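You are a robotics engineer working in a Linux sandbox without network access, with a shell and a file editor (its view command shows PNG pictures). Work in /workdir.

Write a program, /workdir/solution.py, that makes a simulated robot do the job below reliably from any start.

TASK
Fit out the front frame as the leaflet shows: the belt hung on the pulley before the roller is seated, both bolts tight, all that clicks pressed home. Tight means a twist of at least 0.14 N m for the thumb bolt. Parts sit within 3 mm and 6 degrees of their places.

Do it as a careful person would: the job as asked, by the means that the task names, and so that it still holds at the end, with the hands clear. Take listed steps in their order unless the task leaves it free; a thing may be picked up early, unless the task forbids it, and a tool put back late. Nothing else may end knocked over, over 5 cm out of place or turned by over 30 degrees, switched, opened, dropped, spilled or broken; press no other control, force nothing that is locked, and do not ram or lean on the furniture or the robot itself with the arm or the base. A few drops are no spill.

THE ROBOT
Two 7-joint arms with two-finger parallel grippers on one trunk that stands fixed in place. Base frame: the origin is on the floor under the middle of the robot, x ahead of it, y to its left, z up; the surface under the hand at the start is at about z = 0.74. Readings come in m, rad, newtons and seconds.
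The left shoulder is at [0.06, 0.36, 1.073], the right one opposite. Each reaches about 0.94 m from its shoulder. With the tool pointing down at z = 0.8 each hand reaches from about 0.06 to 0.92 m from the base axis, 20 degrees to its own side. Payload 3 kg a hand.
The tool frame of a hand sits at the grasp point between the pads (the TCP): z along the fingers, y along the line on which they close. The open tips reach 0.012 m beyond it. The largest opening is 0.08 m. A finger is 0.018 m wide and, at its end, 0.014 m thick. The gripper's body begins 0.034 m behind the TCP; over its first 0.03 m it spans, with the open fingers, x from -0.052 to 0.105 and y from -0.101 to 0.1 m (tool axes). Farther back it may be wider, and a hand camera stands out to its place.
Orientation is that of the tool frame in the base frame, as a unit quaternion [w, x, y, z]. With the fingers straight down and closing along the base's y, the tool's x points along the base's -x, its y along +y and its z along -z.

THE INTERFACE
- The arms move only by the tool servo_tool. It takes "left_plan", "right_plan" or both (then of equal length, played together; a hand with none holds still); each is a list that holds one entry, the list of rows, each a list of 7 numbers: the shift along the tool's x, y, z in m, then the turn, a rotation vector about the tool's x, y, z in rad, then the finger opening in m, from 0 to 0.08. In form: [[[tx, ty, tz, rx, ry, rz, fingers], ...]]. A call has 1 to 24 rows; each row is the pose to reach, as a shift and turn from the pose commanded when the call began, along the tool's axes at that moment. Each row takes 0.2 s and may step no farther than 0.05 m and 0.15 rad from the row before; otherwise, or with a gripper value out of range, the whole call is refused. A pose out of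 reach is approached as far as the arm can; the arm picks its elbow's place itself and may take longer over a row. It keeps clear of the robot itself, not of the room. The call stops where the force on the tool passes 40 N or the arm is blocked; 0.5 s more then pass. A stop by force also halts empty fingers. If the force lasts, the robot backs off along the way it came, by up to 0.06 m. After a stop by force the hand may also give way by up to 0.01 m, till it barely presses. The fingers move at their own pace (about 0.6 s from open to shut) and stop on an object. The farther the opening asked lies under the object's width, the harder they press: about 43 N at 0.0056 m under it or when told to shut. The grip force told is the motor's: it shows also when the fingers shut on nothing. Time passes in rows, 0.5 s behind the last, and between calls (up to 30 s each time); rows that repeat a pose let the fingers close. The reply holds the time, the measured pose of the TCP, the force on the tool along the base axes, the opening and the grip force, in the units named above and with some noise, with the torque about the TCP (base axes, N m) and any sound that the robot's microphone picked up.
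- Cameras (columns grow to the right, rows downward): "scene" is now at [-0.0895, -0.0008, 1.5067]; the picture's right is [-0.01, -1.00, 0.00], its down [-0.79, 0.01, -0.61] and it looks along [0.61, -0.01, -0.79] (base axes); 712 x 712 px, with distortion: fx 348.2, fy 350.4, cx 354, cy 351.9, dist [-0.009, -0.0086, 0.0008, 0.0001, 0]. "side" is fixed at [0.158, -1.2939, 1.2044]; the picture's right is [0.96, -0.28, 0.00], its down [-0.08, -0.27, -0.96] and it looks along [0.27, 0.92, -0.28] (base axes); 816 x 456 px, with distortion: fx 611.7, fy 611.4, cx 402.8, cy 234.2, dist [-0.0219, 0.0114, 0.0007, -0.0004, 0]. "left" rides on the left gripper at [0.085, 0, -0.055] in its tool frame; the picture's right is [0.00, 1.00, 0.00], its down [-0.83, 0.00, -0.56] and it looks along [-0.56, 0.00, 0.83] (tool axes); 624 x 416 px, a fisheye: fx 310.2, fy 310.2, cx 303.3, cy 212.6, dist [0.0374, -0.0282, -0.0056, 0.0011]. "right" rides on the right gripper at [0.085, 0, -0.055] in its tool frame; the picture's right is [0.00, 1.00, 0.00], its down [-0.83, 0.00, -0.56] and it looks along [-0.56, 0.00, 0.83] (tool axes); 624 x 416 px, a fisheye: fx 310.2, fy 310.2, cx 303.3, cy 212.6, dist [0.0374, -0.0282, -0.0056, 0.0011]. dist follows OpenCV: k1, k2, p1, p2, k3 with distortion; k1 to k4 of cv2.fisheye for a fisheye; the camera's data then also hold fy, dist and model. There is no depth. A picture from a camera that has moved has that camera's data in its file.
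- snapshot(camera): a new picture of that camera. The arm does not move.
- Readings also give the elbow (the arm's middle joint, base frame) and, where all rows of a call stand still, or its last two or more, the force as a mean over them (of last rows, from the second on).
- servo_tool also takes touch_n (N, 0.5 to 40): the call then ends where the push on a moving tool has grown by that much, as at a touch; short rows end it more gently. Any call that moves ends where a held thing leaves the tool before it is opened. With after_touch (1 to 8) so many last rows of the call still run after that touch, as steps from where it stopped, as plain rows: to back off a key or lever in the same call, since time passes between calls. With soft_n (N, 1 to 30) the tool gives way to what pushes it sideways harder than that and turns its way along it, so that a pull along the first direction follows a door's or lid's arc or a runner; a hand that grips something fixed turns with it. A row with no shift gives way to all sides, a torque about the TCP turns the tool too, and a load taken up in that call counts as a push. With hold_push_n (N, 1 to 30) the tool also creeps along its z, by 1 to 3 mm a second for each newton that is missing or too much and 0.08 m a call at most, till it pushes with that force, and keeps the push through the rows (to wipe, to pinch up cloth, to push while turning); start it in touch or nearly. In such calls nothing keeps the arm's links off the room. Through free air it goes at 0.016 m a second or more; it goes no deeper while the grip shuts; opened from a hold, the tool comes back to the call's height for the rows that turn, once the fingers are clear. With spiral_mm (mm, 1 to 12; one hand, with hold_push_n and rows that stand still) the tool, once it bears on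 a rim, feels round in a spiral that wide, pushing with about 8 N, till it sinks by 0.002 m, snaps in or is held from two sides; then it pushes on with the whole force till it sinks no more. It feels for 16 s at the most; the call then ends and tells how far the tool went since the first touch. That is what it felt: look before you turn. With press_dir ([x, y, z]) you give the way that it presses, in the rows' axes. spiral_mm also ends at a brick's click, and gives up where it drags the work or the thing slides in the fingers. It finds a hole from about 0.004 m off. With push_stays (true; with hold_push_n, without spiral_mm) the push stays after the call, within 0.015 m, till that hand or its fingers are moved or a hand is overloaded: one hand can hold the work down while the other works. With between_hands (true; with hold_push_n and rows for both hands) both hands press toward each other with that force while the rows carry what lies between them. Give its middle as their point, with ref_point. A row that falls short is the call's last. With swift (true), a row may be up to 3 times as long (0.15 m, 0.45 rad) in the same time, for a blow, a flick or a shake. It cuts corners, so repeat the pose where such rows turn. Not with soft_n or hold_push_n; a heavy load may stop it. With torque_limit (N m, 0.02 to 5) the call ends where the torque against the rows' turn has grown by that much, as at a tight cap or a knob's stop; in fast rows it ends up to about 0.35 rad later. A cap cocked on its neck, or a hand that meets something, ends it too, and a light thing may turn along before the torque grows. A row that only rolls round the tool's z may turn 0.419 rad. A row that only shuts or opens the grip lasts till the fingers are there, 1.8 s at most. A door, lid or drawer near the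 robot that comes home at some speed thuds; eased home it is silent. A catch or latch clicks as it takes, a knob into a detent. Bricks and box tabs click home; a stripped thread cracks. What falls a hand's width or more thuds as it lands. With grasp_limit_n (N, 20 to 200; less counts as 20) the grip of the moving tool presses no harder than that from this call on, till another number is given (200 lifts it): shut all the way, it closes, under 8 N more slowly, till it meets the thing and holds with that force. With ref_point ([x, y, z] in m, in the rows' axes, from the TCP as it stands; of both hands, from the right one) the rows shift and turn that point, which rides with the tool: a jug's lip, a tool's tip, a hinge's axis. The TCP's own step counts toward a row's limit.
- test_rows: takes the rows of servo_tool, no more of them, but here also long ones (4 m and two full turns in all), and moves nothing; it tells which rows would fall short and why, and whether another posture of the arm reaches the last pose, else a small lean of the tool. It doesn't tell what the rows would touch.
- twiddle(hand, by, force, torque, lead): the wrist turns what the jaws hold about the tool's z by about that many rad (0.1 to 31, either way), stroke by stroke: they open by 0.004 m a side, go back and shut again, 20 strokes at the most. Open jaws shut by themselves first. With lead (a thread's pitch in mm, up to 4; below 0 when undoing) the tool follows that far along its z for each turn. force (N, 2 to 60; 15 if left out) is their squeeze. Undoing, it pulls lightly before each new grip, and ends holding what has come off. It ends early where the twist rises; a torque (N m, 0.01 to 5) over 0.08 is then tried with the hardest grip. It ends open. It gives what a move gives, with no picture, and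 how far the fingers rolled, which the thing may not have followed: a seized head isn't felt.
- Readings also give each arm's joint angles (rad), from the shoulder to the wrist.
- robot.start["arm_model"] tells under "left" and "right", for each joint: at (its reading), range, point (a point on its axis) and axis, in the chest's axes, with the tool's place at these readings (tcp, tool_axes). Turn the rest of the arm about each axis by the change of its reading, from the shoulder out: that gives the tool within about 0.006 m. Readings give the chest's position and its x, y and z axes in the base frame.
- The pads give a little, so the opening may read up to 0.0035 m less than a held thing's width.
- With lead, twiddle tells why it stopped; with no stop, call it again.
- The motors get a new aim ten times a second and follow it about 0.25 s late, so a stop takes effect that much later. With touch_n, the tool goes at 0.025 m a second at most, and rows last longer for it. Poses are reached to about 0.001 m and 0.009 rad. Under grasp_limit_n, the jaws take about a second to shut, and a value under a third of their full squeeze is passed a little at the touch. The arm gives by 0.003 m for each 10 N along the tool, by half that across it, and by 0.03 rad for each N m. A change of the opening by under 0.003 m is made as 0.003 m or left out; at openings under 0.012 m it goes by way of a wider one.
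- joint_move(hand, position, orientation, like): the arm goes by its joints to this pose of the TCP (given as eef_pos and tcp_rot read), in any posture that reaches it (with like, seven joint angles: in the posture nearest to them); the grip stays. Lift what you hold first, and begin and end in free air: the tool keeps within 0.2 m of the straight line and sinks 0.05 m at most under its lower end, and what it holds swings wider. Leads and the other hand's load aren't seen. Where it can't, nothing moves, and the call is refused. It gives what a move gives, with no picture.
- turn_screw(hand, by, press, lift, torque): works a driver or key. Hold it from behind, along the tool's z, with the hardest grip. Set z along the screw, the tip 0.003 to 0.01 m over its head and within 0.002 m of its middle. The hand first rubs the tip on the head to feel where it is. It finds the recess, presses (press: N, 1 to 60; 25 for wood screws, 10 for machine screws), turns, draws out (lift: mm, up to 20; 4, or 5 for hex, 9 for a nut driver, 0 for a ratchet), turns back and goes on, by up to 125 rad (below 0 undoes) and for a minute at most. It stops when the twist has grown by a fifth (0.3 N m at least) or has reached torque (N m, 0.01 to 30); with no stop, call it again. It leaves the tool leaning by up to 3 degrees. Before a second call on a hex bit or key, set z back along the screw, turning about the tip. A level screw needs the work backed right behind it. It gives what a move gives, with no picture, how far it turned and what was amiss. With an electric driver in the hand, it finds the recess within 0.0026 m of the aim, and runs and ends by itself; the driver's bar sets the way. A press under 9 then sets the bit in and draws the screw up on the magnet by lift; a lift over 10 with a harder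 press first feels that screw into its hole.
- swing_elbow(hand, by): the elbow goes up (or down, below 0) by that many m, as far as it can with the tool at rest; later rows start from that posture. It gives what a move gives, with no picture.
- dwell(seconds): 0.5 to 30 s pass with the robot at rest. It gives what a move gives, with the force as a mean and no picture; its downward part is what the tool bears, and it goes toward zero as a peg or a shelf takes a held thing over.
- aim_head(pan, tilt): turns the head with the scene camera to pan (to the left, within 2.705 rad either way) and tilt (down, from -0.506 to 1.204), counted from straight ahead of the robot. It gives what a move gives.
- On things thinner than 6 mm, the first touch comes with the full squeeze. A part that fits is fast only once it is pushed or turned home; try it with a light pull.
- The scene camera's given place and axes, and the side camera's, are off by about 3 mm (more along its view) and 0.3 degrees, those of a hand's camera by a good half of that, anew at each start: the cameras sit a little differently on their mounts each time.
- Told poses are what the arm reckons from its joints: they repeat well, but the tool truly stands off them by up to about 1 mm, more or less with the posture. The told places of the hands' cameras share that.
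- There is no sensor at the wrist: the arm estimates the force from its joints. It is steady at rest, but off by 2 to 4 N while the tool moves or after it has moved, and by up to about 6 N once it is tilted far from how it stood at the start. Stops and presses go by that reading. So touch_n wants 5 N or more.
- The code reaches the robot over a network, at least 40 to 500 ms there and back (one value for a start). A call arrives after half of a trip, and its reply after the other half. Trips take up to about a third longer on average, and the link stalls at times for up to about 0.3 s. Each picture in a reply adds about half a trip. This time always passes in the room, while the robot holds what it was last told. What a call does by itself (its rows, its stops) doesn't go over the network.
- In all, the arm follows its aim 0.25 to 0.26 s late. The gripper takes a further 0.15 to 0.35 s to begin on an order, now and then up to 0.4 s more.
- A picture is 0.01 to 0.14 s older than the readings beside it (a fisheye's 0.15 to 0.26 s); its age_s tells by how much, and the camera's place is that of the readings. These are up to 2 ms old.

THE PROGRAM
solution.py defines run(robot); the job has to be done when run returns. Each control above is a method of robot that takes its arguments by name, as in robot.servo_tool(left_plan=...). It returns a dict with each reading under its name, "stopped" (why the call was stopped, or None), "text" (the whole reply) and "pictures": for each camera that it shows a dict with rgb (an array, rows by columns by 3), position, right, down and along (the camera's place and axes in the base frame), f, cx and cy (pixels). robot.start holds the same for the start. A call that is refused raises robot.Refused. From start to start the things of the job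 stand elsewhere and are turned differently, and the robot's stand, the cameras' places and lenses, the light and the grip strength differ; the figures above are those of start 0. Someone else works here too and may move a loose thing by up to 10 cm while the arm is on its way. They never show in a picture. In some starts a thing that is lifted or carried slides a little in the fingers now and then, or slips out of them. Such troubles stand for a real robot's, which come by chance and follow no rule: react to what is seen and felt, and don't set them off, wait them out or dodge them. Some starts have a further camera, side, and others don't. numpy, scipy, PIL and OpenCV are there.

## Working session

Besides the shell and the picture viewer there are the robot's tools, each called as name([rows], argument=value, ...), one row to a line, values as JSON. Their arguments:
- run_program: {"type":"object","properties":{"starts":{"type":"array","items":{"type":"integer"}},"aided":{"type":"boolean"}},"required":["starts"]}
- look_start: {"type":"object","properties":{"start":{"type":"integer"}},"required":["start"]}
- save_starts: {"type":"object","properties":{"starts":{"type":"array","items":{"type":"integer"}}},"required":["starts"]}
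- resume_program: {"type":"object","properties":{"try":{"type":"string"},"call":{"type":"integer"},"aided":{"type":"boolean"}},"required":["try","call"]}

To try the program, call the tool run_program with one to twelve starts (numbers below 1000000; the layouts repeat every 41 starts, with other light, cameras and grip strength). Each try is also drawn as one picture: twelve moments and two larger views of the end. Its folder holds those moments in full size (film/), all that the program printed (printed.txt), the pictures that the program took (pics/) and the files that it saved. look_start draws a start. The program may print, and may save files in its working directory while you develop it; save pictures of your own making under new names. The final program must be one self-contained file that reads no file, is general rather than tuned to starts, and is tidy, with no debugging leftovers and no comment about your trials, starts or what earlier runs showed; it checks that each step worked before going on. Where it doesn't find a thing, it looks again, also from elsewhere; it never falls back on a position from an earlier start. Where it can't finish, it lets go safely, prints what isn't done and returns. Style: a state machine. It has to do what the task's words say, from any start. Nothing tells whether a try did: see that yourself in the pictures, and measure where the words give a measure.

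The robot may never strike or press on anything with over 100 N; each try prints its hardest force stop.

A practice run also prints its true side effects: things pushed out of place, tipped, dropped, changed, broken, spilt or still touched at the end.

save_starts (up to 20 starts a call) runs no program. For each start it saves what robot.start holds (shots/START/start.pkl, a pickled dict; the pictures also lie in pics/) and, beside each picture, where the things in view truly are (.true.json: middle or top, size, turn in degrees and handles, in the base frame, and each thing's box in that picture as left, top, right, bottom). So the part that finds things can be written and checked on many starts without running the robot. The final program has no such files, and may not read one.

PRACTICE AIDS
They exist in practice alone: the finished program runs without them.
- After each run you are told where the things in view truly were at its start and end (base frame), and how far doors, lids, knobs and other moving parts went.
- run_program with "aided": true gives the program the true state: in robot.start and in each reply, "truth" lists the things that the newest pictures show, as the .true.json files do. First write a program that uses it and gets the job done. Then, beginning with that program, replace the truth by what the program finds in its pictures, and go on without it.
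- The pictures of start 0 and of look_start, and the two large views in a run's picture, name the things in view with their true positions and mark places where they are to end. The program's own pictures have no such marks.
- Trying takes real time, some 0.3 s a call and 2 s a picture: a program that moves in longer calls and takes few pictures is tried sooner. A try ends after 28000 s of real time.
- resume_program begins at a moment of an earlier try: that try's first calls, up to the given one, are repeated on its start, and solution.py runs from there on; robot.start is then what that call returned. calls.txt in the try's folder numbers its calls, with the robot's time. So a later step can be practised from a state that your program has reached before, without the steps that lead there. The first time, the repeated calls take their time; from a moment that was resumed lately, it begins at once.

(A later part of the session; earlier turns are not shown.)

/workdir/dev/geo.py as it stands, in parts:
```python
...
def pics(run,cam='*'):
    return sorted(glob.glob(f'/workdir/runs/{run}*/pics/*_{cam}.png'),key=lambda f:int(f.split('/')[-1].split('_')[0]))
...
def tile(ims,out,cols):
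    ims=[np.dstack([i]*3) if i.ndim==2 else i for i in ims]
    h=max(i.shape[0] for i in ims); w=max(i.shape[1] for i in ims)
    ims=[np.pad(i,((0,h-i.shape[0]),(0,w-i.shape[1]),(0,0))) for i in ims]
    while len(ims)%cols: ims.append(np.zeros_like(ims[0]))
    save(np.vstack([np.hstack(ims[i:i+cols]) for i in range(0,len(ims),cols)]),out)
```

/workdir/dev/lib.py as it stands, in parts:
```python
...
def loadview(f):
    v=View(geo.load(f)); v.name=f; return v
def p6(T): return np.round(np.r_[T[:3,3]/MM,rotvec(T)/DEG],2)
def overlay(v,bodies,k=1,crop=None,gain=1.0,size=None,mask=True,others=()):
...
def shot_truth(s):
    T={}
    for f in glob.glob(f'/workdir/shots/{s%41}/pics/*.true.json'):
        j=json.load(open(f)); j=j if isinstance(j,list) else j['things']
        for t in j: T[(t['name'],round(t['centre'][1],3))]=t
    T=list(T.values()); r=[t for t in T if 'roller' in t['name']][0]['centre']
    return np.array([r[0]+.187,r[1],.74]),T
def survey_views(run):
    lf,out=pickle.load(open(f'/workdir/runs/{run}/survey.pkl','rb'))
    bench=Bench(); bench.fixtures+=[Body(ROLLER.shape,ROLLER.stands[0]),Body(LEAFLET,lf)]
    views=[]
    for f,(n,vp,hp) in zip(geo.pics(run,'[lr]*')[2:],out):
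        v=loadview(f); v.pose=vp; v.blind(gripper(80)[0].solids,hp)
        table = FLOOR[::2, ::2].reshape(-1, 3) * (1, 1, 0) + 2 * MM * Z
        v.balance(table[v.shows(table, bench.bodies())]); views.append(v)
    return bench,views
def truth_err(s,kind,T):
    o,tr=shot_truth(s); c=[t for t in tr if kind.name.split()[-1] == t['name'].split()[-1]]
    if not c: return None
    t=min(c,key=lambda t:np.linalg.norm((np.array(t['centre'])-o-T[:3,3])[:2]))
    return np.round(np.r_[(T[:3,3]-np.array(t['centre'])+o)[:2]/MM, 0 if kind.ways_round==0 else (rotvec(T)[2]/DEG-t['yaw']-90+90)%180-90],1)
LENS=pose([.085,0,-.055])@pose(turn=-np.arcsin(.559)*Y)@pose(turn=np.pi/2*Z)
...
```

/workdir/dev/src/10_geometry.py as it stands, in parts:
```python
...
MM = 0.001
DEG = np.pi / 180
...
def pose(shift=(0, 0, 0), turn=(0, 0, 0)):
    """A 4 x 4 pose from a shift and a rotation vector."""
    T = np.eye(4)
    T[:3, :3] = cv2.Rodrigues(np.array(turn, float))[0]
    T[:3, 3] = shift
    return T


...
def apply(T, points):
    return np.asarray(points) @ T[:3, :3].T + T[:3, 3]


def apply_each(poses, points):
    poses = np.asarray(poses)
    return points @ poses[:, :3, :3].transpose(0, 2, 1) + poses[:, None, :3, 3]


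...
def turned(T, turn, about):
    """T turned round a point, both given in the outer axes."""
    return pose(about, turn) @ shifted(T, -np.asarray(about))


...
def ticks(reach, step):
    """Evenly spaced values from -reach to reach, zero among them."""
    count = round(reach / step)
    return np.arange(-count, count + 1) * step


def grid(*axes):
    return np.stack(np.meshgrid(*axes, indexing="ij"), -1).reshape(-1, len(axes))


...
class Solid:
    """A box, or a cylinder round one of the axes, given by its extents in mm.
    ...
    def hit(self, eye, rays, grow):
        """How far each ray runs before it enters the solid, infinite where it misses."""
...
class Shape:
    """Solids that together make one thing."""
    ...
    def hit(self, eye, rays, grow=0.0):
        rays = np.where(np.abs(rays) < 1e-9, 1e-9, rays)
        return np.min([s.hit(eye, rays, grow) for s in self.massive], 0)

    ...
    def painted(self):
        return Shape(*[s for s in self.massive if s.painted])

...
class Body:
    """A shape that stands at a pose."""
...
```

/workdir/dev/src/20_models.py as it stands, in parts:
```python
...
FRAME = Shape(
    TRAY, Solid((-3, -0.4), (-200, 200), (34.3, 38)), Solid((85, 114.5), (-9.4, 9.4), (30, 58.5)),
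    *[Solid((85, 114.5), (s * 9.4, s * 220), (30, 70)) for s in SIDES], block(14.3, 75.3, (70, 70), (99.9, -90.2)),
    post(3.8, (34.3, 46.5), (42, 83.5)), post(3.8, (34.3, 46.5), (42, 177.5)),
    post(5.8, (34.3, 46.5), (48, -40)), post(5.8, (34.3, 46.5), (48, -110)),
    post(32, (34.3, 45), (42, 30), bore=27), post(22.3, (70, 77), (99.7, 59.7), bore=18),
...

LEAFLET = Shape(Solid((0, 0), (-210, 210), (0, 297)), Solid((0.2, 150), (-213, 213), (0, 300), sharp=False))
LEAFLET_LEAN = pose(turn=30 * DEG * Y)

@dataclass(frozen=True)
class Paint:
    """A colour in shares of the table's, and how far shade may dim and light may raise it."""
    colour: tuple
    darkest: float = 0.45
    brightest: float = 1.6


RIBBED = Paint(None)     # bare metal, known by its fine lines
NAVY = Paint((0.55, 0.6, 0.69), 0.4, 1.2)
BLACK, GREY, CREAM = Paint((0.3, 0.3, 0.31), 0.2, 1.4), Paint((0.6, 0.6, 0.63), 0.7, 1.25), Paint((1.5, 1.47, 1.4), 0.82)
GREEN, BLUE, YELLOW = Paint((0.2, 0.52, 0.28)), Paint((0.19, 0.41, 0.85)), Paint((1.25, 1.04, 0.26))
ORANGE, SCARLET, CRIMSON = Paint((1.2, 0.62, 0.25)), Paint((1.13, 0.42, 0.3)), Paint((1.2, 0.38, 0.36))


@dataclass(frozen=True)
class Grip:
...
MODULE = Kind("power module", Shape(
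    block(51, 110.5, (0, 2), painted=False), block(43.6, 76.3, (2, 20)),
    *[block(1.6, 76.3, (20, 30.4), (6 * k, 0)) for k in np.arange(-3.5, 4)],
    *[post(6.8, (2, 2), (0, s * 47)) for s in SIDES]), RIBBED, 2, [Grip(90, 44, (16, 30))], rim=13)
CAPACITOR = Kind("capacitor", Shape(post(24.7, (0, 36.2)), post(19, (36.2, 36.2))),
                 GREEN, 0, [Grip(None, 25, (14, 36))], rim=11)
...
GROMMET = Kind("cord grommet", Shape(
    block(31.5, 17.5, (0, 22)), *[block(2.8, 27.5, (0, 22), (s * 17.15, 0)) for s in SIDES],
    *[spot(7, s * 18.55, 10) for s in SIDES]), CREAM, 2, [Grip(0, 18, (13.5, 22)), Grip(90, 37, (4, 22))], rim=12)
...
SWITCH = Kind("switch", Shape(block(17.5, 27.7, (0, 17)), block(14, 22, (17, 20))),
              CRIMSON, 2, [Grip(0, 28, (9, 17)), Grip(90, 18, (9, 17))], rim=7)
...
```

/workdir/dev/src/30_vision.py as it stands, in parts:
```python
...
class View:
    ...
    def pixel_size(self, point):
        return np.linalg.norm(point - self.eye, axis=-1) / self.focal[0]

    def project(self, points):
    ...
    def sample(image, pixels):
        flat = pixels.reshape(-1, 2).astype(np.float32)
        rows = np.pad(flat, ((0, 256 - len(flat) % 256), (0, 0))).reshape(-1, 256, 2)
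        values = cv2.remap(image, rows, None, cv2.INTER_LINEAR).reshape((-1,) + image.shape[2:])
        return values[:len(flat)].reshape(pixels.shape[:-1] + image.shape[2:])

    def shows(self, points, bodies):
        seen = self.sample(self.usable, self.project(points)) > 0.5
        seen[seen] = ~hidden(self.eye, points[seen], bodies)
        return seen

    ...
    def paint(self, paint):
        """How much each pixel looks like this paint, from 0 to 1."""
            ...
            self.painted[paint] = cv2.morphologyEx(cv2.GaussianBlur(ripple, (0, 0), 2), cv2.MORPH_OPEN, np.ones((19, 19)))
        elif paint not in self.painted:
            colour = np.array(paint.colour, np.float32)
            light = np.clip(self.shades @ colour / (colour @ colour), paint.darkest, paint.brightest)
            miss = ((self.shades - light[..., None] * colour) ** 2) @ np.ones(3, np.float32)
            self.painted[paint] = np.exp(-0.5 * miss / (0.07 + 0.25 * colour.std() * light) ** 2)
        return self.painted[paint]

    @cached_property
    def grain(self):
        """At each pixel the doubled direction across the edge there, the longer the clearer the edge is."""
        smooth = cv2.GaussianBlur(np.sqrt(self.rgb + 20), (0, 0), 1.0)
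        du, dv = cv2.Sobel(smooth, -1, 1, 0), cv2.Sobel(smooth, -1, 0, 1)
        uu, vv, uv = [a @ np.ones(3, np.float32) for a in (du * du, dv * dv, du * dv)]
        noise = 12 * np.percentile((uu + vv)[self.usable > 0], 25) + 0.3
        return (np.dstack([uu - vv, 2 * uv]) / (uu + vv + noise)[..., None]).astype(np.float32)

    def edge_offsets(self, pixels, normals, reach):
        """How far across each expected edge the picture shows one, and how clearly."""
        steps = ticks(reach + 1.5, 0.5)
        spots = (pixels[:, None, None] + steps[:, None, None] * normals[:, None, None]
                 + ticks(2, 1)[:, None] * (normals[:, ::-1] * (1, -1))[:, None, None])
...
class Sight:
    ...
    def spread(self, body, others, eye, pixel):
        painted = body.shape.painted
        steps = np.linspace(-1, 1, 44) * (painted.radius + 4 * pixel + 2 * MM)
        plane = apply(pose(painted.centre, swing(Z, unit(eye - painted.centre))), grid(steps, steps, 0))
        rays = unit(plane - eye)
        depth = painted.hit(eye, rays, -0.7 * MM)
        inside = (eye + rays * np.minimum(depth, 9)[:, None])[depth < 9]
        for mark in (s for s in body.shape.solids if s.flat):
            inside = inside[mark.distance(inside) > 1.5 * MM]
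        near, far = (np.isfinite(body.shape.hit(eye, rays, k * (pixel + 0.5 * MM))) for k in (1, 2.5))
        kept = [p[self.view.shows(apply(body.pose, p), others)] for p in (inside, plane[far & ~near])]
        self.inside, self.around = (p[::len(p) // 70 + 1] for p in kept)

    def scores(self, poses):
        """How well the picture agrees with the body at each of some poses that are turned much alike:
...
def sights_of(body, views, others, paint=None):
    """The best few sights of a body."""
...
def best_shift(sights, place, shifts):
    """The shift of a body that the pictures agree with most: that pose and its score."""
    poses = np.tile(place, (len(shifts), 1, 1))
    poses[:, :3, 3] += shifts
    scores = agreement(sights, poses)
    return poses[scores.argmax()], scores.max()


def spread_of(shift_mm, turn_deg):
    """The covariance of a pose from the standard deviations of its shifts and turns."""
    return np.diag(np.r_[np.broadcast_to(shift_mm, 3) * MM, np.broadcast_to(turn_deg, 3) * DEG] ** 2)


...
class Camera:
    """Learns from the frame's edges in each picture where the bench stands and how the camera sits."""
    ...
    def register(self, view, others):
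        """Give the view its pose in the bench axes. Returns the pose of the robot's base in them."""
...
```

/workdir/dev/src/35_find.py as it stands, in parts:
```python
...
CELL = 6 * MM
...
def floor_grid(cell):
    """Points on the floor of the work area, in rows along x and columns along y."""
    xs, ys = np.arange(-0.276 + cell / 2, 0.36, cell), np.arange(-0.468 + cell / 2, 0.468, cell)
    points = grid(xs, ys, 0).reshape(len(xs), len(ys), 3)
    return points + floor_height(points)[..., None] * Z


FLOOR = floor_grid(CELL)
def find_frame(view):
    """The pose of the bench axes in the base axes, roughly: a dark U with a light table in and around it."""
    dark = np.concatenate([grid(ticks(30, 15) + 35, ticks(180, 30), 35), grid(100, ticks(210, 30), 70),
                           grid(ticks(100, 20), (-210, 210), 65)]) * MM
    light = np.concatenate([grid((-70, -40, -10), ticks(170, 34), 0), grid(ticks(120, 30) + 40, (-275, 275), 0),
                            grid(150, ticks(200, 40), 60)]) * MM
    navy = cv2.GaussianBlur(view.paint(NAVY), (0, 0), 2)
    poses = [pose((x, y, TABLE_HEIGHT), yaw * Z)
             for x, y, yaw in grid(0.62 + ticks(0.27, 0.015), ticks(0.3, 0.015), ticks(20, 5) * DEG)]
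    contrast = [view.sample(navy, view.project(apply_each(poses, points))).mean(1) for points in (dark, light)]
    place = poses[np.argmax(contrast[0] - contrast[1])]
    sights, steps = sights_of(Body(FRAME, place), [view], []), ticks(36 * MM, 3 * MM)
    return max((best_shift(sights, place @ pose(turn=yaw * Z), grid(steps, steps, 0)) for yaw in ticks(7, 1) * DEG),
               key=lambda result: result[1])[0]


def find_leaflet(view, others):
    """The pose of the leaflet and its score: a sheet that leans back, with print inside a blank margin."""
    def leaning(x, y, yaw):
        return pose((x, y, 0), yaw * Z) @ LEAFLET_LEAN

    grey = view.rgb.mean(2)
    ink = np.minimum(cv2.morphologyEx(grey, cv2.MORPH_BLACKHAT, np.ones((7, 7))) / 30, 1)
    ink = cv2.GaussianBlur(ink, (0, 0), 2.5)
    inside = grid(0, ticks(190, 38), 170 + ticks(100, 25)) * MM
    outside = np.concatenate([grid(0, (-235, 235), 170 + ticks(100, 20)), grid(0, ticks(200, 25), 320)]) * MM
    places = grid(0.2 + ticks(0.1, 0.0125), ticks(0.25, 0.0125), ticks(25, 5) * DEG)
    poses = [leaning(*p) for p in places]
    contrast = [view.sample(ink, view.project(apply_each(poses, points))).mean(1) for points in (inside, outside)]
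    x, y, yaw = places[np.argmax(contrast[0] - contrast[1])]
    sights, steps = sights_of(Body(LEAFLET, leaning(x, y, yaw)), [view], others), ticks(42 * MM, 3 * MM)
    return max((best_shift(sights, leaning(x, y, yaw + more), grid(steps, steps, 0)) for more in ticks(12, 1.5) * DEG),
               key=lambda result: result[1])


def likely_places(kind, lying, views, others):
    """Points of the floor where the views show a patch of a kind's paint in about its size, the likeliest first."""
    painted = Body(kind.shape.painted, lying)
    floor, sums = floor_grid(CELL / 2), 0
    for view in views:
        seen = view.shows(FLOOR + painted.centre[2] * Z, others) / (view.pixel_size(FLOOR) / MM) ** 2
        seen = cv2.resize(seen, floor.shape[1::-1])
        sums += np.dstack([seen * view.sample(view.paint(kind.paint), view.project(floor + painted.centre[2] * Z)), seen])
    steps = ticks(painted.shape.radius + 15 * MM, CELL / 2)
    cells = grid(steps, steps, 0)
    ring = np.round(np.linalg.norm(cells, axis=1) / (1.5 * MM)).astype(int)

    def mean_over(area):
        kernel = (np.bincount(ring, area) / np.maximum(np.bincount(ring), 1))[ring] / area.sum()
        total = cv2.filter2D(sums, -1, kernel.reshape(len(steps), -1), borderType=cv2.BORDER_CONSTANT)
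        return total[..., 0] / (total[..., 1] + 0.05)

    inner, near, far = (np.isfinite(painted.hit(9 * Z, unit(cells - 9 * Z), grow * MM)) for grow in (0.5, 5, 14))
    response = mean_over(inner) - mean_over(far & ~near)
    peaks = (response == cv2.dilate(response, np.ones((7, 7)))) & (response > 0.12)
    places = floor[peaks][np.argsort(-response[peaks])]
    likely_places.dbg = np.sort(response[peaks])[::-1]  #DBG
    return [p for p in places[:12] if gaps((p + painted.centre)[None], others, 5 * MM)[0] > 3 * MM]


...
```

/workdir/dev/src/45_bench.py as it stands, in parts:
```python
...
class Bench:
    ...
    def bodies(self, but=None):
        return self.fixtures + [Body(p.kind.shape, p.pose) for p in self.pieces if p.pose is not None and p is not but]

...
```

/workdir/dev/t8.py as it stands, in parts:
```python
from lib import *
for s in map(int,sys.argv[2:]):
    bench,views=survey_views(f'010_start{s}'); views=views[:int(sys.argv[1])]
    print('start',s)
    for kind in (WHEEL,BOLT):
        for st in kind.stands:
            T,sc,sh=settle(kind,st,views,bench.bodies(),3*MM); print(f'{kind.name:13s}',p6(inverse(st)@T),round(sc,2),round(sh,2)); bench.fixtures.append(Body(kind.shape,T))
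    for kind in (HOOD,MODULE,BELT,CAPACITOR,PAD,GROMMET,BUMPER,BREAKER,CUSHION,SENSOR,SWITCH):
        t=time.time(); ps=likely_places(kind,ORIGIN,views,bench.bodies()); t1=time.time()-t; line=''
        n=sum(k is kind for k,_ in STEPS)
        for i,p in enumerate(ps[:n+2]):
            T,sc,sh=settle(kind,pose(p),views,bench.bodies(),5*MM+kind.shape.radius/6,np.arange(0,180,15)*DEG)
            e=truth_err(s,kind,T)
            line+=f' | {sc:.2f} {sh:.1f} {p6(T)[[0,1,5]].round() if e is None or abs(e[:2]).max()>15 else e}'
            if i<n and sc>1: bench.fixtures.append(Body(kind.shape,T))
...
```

View /tmp/a.png

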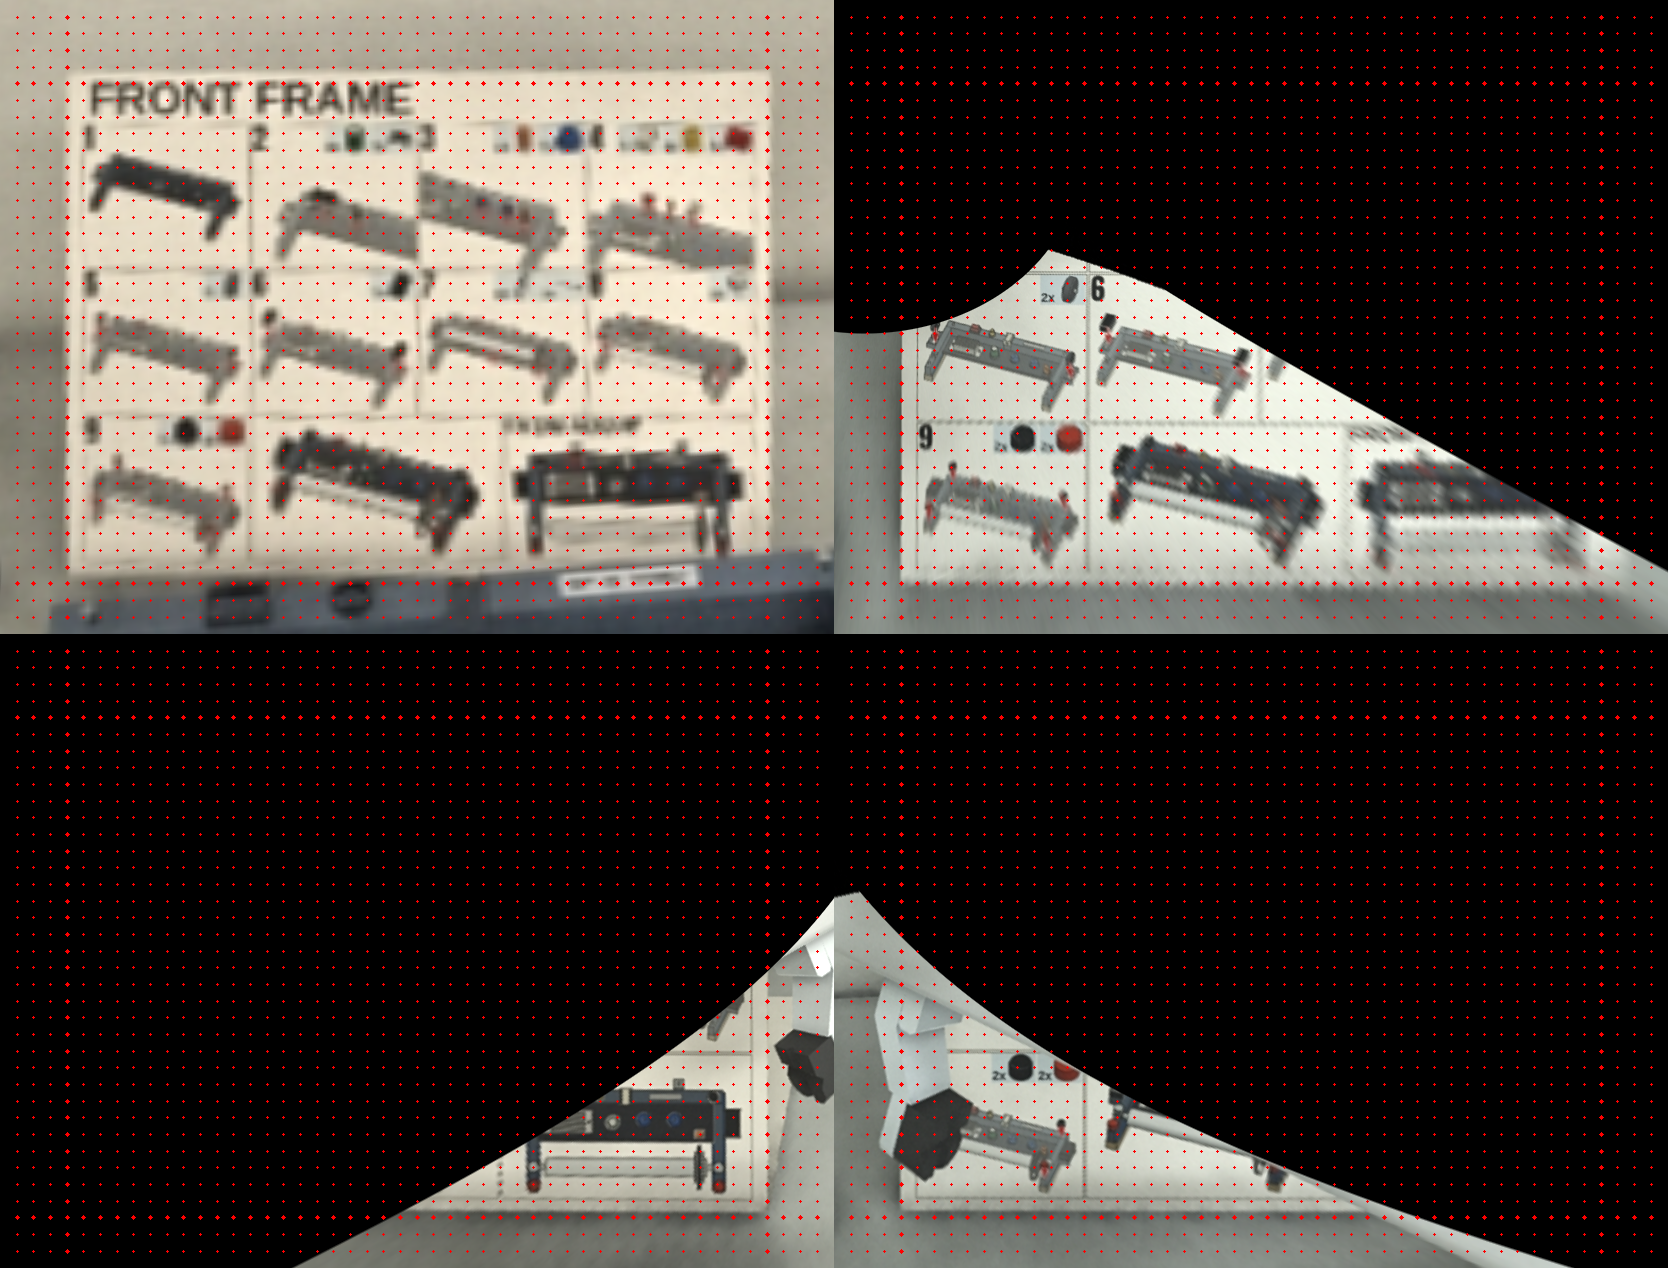

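```bash
cd /workdir/dev; python - <<'EOF'
p='/workdir/dev/src/20_models.py'; s=open(p).read()
s=s.replace("LEAFLET = Shape(Solid((0, 0), (-210, 210), (0, 297)), Solid((0.2, 150), (-213, 213), (0, 300), sharp=False))",
"LEAFLET = Shape(Solid((0, 1), (-210, 210), (3, 303)), Solid((0, 0), (-200, 200), (11, 275)))\nLEAFLET_STAND = Shape(Solid((-7, 150), (-218, 218), (-5, 310)))")
open(p,'w').write(s)
p='/workdir/dev/src/35_find.py'; s=open(p).read()
a=s.index('def find_leaflet'); b=s.index('def likely_places')
s=s[:a]+'''def find_leaflet(view):
    """The pose of the leaflet, roughly: a sheet that leans back, with print inside a blank margin."""
    ink = np.minimum(cv2.morphologyEx(view.rgb.mean(2), cv2.MORPH_BLACKHAT, np.ones((7, 7))) / 30, 1)
    ink = cv2.GaussianBlur(ink, (0, 0), 2.5)
    inside = grid(0, ticks(190, 38), 170 + ticks(100, 25)) * MM
    outside = np.concatenate([grid(0, (-235, 235), 170 + ticks(100, 20)), grid(0, ticks(200, 25), 325)]) * MM
    poses = [pose((x, y, 0), yaw * Z) @ LEAFLET_LEAN
             for x, y, yaw in grid(0.2 + ticks(0.1, 0.0125), ticks(0.25, 0.0125), ticks(25, 5) * DEG)]
    contrast = [view.sample(ink, view.project(apply_each(poses, points))).mean(1) for points in (inside, outside)]
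    return poses[np.argmax(contrast[0] - contrast[1])]


def nudge(shape, place, views, others, reach, turn):
    """The pose near this one, by a level shift and a turn about the vertical, that suits the views best."""
    sights, steps = sights_of(Body(shape, place), views, others), ticks(reach, 3 * MM)
    return max((best_shift(sights, turned(place, yaw * Z, place[:3, 3]), grid(steps, steps, 0))
                for yaw in ticks(turn, 1 * DEG)), key=lambda result: result[1])[0]


'''+s[b:]
s=s.replace('''    place = poses[np.argmax(contrast[0] - contrast[1])]
    sights, steps = sights_of(Body(FRAME, place), [view], []), ticks(36 * MM, 3 * MM)
    return max((best_shift(sights, place @ pose(turn=yaw * Z), grid(steps, steps, 0)) for yaw in ticks(7, 1) * DEG),
               key=lambda result: result[1])[0]
''','''    return nudge(FRAME, poses[np.argmax(contrast[0] - contrast[1])], [view], [], 36 * MM, 7 * DEG)
''')
s=s.replace('''        seen = cv2.resize(seen, floor.shape[1::-1])
        sums += np.dstack([seen * view.sample(view.paint(kind.paint), view.project(floor + painted.centre[2] * Z)), seen])
''','''        seen = cv2.resize(seen, floor.shape[1::-1])
        sums += np.dstack([seen * view.sample(view.paint(kind.paint), view.project(floor + lift)), seen])
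''').replace("view.shows(FLOOR + painted.centre[2] * Z, others)","view.shows(FLOOR + lift, others)").replace("floor, sums = floor_grid(CELL / 2), 0","floor, lift, sums = floor_grid(CELL / 2), 1.6 * painted.centre[2] * Z, 0")
s=s.replace("np.arange(-0.276 + cell / 2, 0.36, cell)","np.arange(-0.27 + cell / 2, 0.36, cell)")
open(p,'w').write(s)
EOF
python - <<'EOF'
p='/workdir/dev/lib.py'; s=open(p).read()
s=s.replace("Body(LEAFLET,lf)]","Body(LEAFLET_STAND,lf)]")
s=s.replace('''views.append(v)
    return bench,views
def truth_err''','''views.append(v)
    sv=loadview(geo.pics(run,'scene')[-1]); Camera(find_frame(sv),spread_of((7,7,1),(.08,.08,.8)),spread_of((3,3,5),.3)).register(sv,bench.bodies()[1:])
    oth=bench.bodies()[:-1]; t=time.time()
    a=nudge(LEAFLET,find_leaflet(sv),[sv],oth,42*MM,12*DEG); t1=time.time(); b=nudge(LEAFLET,a,views[:4]+[sv],oth,15*MM,3*DEG)
    print('leaflet',p6(a),p6(b),t1-t,time.time()-t1); bench.fixtures[-1]=Body(LEAFLET_STAND,b)
    return bench,views
def truth_err''')
open(p,'w').write(s)
EOF
export OMP_NUM_THREADS=1; python t8.py 5 2 3 > /tmp/o1 2>&1 & python t8.py 5 4 18 >/tmp/o2 2>&1; wait; cat /tmp/o1 /tmp/o2 | grep -E "leaflet|module|grommet|hood|capac|sensor|switch|Error"
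```

```text
leaflet [ 181.5  -155.5     0.     -2.36   29.94    8.79] [ 175.5  -155.5     0.     -2.62   29.92    9.77] 0.40714406967163086 0.04530692100524902
hood          [0.55 0.38 0.37 0.32]  | 1.85 1.0 [ 0.2 -0.6  0.1] | 1.50 1.0 [-0.4  0.3  0.4] | 0.87 0.7 [  23. -180.   90.] | 0.50 0.7 [ 72. -97.  34.] 0.1 2.1
power module  [0.36 0.24 0.2 ]  | 1.09 1.0 [-0.6 -0.1 -0.9] | 0.43 0.2 [ 53. 215. 104.] | 0.33 0.6 [-155.  185.  146.] 0.1 2.5
capacitor     [0.28 0.25 0.19]  | 1.43 1.0 [-0.3 -0.6  0. ] | 0.44 0.7 [-276.  458.   -0.] | 0.54 1.0 [  86. -327.    0.] 0.1 0.3
cord grommet  [0.45 0.44 0.41]  | 0.59 0.7 [ -97. -434.   13.] | 0.92 1.0 [-0.5 -0.9  0.6] | 0.55 1.0 [-186. -385.  138.] 0.1 0.9
sensor        [0.75 0.39 0.37]  | 1.62 1.0 [ -78. -147.   41.] | 0.66 0.3 [  61. -272.  163.] | 0.80 0.2 [  71. -256.  128.] 0.1 1.3
switch        [0.59 0.57 0.27]  | 0.51 0.7 [-169.  198.   33.] | 1.06 0.3 [-161.  197.  118.] 0.1 0.7
leaflet [191.    22.5    0.     1.57  29.97  -5.86] [191.    25.5    0.     1.57  29.97  -5.86] 0.44054698944091797 0.06654572486877441
hood          [0.62 0.5  0.46 0.39]  | 1.67 0.9 [ 0.3 -0.1 -0.7] | 1.77 1.0 [0.3 0.  0.1] | 0.89 1.0 [-283. -415.   87.] | 0.65 1.0 [-283. -260.  119.] 0.1 1.4
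power module  [0.42 0.26 0.24]  | 1.27 1.0 [-1.   0.8  0.5] | 0.40 0.7 [  59. -455.  151.] | 0.22 1.0 [169. 366.  71.] 0.1 1.7
capacitor     [0.41 0.23 0.16]  | 1.53 1.0 [ 0.3 -0.3  0. ] | 0.33 1.0 [-272. -436.   -0.] | -0.01 1.0 [-268. -379.    0.] 0.1 0.2
cord grommet  [0.53 0.52 0.52]  | 0.48 0.5 [ 67. 467.  20.] | 1.32 1.0 [-0.2 -0.5  0.4] | 0.43 0.8 [305. 477.   8.] 0.1 0.7
sensor        [0.66 0.32 0.27]  | 1.67 1.0 [-123. -163.   -7.] | 0.56 0.8 [  57. -320.   45.] | 0.49 1.0 [-218. -281.   79.] 0.1 1.2
switch        [0.68 0.67 0.59]  | 1.59 1.0 [-157.  188.   71.] 0.1 0.6
leaflet [209.5  -74.5    0.     1.31  29.98  -4.89] [206.5  -74.5    0.     1.31  29.98  -4.89] 0.5834453105926514 0.05122113227844238
hood          [0.56 0.44 0.4  0.34]  | 1.79 1.0 [ 0.2 -0.5  0.5] | -1.87 0.1 [  75. -202.   -9.] | 0.67 0.7 [  22. -181.   87.] | 1.32 1.0 [ 0.2 -0.1  0. ] 0.1 1.4
power module  [0.38 0.24 0.22]  | 1.25 1.0 [-0.9 -0.6  0.1] | 0.54 1.0 [-214. -377.   11.] | 0.47 0.4 [-164.  206.   35.] 0.1 1.7
capacitor     [0.27 0.26 0.2 ]  | 1.35 1.0 [-0.  -0.7  0. ] | 0.42 0.8 [-276.  457.   -0.] | 0.36 0.9 [  73. -190.    0.] 0.1 0.2
cord grommet  [0.55 0.52 0.5 ]  | 1.23 1.0 [-0.5 -0.5  0.5] | 0.24 1.0 [-243. -427.  107.] | 0.35 1.0 [-113.  359.  107.] 0.1 0.8
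sensor        [0.69 0.47 0.25]  | 1.59 1.0 [-133. -290.  163.] | 0.74 0.7 [-17. 268. 128.] | 0.30 1.0 [-200.  201.   72.] 0.1 1.0
switch        [0.72 0.7  0.48]  | 1.23 0.8 [-180.  222.   72.] 0.1 0.4
leaflet [190.   -59.5    0.     0.79  29.99  -2.93] [184.   -59.5    0.     0.52  30.    -1.95] 0.46457624435424805 0.06268882751464844
hood          [0.59 0.52 0.42 0.33]  | 1.74 1.0 [-0.  -0.4  0.1] | 1.15 0.9 [-283. -199.   70.] | 1.52 1.0 [-0.2 -0.1 -0. ] | 0.52 0.7 [  95. -259.   73.] 0.1 1.5
power module  [0.33 0.24 0.2 ]  | 1.07 1.0 [-3.9  0.4  2.6] | 0.49 1.0 [-177. -428.   79.] | 0.26 1.0 [ 150. -356.   -7.] 0.1 1.6
capacitor     [0.29 0.26 0.26]  | 0.42 1.0 [-268. -225.   -0.] | 0.51 1.0 [-276.  221.    0.] | 0.99 1.0 [ 0.2 -4.3  0. ] 0.1 0.2
cord grommet  [0.48 0.46 0.43]  | 0.81 1.0 [ 0.4 -0.2  0.7] | 0.59 0.9 [-244.  427.   85.] 0.1 0.5
sensor        [0.78 0.31 0.19]  | 1.66 1.0 [-124. -274.  159.] | 0.52 0.8 [ -35. -347.  -12.] | 0.51 1.0 [-148.  277.  120.] 0.1 0.6
switch        [0.63 0.61 0.59]  | 1.43 1.0 [-151.  279.  120.] 0.1 0.2
```

```bash
cd /workdir/dev; cat > t9.py <<'EOF'
from lib import *
ims=[]
SW={2:(-161,197,118),3:(-157,188,71),4:(-180,222,72),18:(-151,279,120)}
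for s in (2,4,18):
    bench,views=survey_views(f'010_start{s}'); o,tr=shot_truth(s); row=[];row2=[]
    for kind in (GROMMET,CAPACITOR,MODULE,SWITCH):
        if kind is SWITCH: T=pose(np.r_[SW[s][:2],0]*MM,SW[s][2]*DEG*Z)
        else:
            t=[t for t in tr if kind.name.split()[-1] in t['name']][0]; T=pose((np.array(t['centre'])-o)*(1,1,0),(t['yaw']+90)*DEG*Z)
        b=Body(kind.shape,T); ss=sights_of(b,views[:6],bench.bodies(),kind.paint)
        for x in (ss*3)[:3]:
            v=x.view; k=150*v.pixel_size(b.centre)/b.shape.radius/2.8
            im=overlay(v,[],k,b.centre,1.1,(150,150)); keep=v.rgb; v.rgb=np.dstack([v.paint(kind.paint)*255]*3); im2=overlay(v,[],k,b.centre,1,(150,150)); v.rgb=keep
            sc=x.scores([T])[0]; i=v.sample(v.paint(kind.paint),v.project(apply(T,x.inside))).mean(); a=v.sample(v.paint(kind.paint),v.project(apply(T,x.around))).mean()
            cv2.putText(im,'%.2f %.2f %.2f'%(sc-i+a/2,i,a),(2,12),0,.45,(255,255,0),1); cv2.putText(im,'w%.2f'%x.weight,(2,145),0,.45,(255,255,0),1); row.append(im); row2.append(im2)
            if kind is not MODULE and x.weight>.5:
                c=v.sample(v.shades,v.project(apply(T,x.inside))); c=c[np.argsort(c.sum(1))]; print(s,kind.name,c[len(c)//6],c[len(c)//2],c[-len(c)//6])
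    ims+=row+row2
tile(ims,'/tmp/a.png',12)
EOF
export OMP_NUM_THREADS=1; python t9.py | grep -v leaflet
```

```text
2 cord grommet [0.51 0.5  0.47] [1.42 1.39 1.39] [1.45 1.42 1.41]
2 cord grommet [0.95 0.93 0.91] [1.26 1.24 1.24] [1.56 1.54 1.53]
2 cord grommet [0.39 0.39 0.36] [0.6  0.58 0.55] [1.52 1.5  1.5 ]
2 capacitor [0.21 0.32 0.23] [0.25 0.42 0.3 ] [0.37 0.54 0.42]
2 capacitor [0.17 0.39 0.23] [0.21 0.45 0.29] [0.3  0.56 0.37]
2 capacitor [0.21 0.32 0.23] [0.25 0.42 0.3 ] [0.37 0.54 0.42]
4 cord grommet [0.63 0.61 0.57] [1.42 1.39 1.39] [1.47 1.43 1.43]
4 cord grommet [0.43 0.42 0.4 ] [1.   0.98 0.98] [1.5  1.49 1.48]
4 capacitor [0.23 0.35 0.23] [0.28 0.41 0.3 ] [0.4  0.61 0.45]
4 capacitor [0.22 0.4  0.25] [0.24 0.49 0.31] [0.37 0.45 0.39]
4 capacitor [0.23 0.35 0.23] [0.28 0.41 0.3 ] [0.4  0.61 0.45]
4 switch [0.42 0.21 0.19] [0.9  0.41 0.4 ] [1.25 0.54 0.55]
4 switch [0.76 0.17 0.14] [0.94 0.22 0.19] [1.08 0.25 0.22]
18 cord grommet [0.89 0.89 0.88] [1.26 1.25 1.23] [1.34 1.33 1.31]
18 cord grommet [0.4  0.38 0.36] [0.56 0.55 0.52] [1.3  1.28 1.28]
18 capacitor [0.23 0.39 0.29] [0.24 0.48 0.32] [0.37 0.51 0.42]
18 capacitor [0.15 0.29 0.19] [0.19 0.34 0.23] [0.36 0.4  0.36]
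18 capacitor [0.2  0.39 0.26] [0.21 0.44 0.29] [0.28 0.53 0.36]
18 switch [0.76 0.29 0.28] [1.12 0.31 0.3 ] [1.04 0.43 0.43]
18 switch [0.71 0.16 0.15] [0.71 0.34 0.34] [1.11 0.27 0.26]
18 switch [0.35 0.16 0.15] [0.64 0.27 0.28] [1.12 0.48 0.47]
```

View /tmp/a.png

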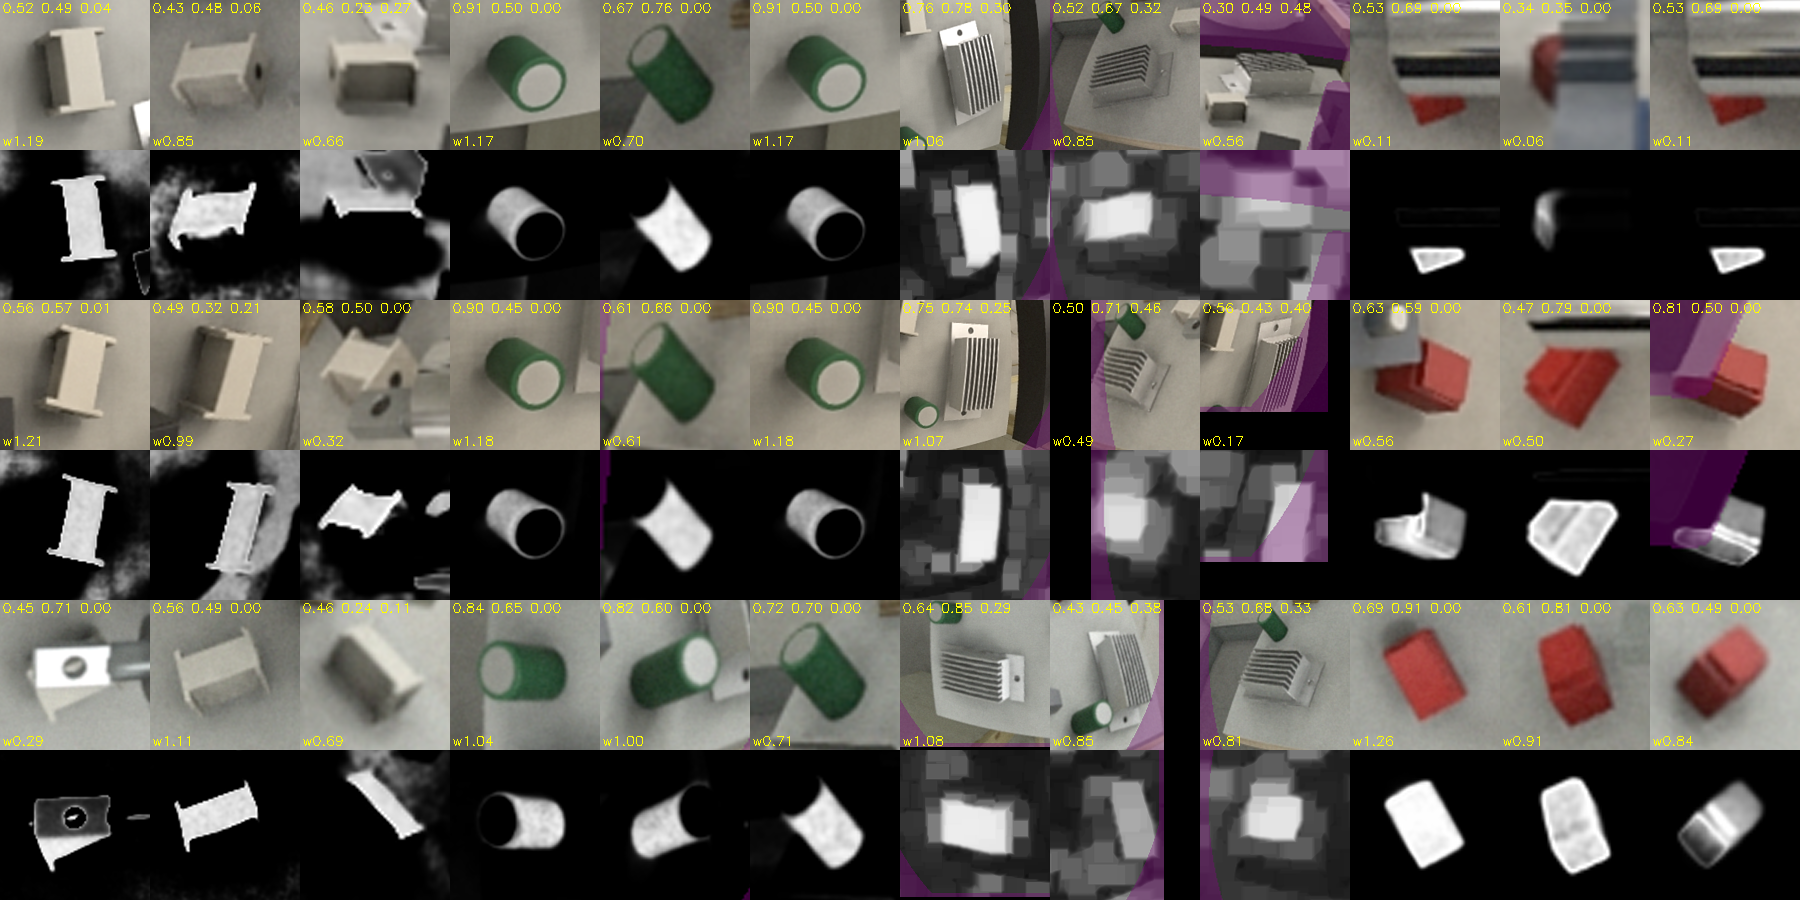

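```bash
cd /workdir/dev; python - <<'EOF'
p='/workdir/dev/src/20_models.py'; s=open(p).read()
a=s.index('@dataclass(frozen=True)\nclass Paint'); b=s.index('@dataclass(frozen=True)\nclass Grip')
s=s[:a]+'''@dataclass(frozen=True)
class Paint:
    """A colour in shares of the table's, and how far shade may dim and light may raise it."""
    colour: tuple
    darkest: float = 0.45
    brightest: float = 1.6
    on_top: bool = False    # it stands out only on the faces that look up


RIBBED, CREAM = Paint(None, on_top=True), Paint((1.5, 1.47, 1.44), 0.84, on_top=True)
NAVY, GREY, BLACK = Paint((0.55, 0.6, 0.69), 0.4, 1.2), Paint((0.6, 0.6, 0.63), 0.7, 1.25), Paint((0.3, 0.3, 0.31), 0.2, 1.4)
GREEN, BLUE, YELLOW = Paint((0.24, 0.51, 0.31)), Paint((0.19, 0.41, 0.85)), Paint((1.25, 1.04, 0.26))
ORANGE, SCARLET, CRIMSON = Paint((1.2, 0.62, 0.25)), Paint((1.13, 0.42, 0.3)), Paint((1.2, 0.4, 0.39), 0.3)


'''+s[b:]
open(p,'w').write(s)
p='/workdir/dev/src/30_vision.py'; s=open(p).read()
s=s.replace("depth = painted.hit(eye, rays, -0.7 * MM)","depth = painted.hit(eye, rays, -0.5 * MM)")
s=s.replace('''        for mark in (s for s in body.shape.solids if s.flat):''','''        if self.paint.on_top:
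            inside = inside[apply(body.pose, inside)[:, 2] > body.top - 2.5 * MM]
        for mark in (s for s in body.shape.solids if s.flat):''')
open(p,'w').write(s)
p='/workdir/dev/src/10_geometry.py'; s=open(p).read()
s=s.replace('''    @cached_property
    def boxes(self):''','''    @cached_property
    def top(self):
        return apply(self.pose, self.shape.skin)[:, 2].max()

    @cached_property
    def boxes(self):''')
open(p,'w').write(s)
p='/workdir/dev/src/35_find.py'; s=open(p).read()
s=s.replace("floor, lift, sums = floor_grid(CELL / 2), 1.6 * painted.centre[2] * Z, 0","floor, lift, sums = floor_grid(CELL / 2), painted.top * (1 if kind.paint.on_top else 0.5) * Z, 0")
open(p,'w').write(s)
EOF
export OMP_NUM_THREADS=1; python t8.py 5 2 3 > /tmp/o1 2>&1 & python t8.py 5 4 18 >/tmp/o2 2>&1; wait; cat /tmp/o1 /tmp/o2 | grep -E "module|grommet|capac|switch|Error"
```

```text
power module  [0.36 0.27 0.22]  | 1.25 1.0 [-0.6 -0.1 -0.9] | 0.48 0.3 [ 52. 221. 104.] | 0.40 0.6 [-154.  185.  150.] 0.1 2.2
capacitor     [0.49 0.26 0.24]  | 1.55 1.0 [-0.4 -0.5  0. ] | 0.58 1.0 [  86. -327.    0.] | 0.53 0.7 [-279.  460.    0.] 0.1 0.3
cord grommet  [0.51 0.49 0.49]  | 1.36 1.0 [-0.5 -0.9  0.4] | 0.76 0.6 [ -94. -434.   17.] | 0.58 0.9 [-211. -424.   94.] 0.1 0.8
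switch        [0.54 0.45 0.37]  | 0.70 0.4 [-161.  191.   92.] 0.1 0.5
power module  [0.42 0.24 0.23]  | 1.33 1.0 [-1.1  0.7  0.6] | 0.35 0.9 [  54. -442.  112.] | 0.27 1.0 [133. 376.  64.] 0.1 1.9
capacitor     [0.6  0.25 0.2 ]  | 1.70 1.0 [ 0.3 -0.3  0. ] | 0.60 0.9 [-281. -440.   -0.] | 0.63 1.0 [ 111. -306.    0.] 0.1 0.2
cord grommet  [0.55 0.54 0.5 ]  | 1.64 1.0 [-0.2 -0.5  0.4] | 0.62 0.6 [ 53. 463. 115.] | 0.20 0.9 [-203.  335.  124.] 0.1 0.8
switch        [0.65 0.47 0.38]  | 1.63 1.0 [-157.  188.   71.] 0.1 0.5
power module  [0.38 0.27 0.23]  | 1.38 1.0 [-0.3 -0.7 -0. ] | 0.63 1.0 [-212. -373.    8.] | 0.32 1.0 [  72. -380.  120.] 0.1 2.1
capacitor     [0.45 0.22 0.2 ]  | 1.52 1.0 [-0.  -0.7  0. ] | 0.45 0.8 [-277.  458.   -0.] | 0.72 1.0 [ 98. 306.   0.] 0.1 0.2
cord grommet  [0.57 0.56 0.53]  | 1.56 1.0 [-0.6 -0.5  0.5] | 0.28 0.6 [  9. 471.  90.] 0.1 0.6
switch        [0.64 0.52 0.45]  | 1.28 0.8 [-180.  222.   72.] | 0.31 0.2 [ 27. 237. 116.] 0.1 0.5
power module  [0.34 0.26 0.19]  | 1.10 1.0 [-2.9  0.5  2.5] | 0.57 1.0 [-176. -424.   71.] | 0.32 1.0 [ 138. -354.   -6.] 0.1 1.6
capacitor     [0.57 0.42 0.29]  | 1.56 1.0 [0.3 0.1 0. ] | 0.59 1.0 [-274. -223.   -0.] | 0.59 1.0 [-278.  220.    0.] 0.1 0.2
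cord grommet  [0.54 0.5  0.49]  | 1.17 1.0 [ 0.4 -0.3  0.7] | 0.51 0.9 [-244.  425.   90.] | 0.49 0.9 [-195.  334.   -8.] 0.1 0.9
switch        [0.66 0.53 0.38]  | 1.50 1.0 [-151.  279.  120.] 0.1 0.2
```

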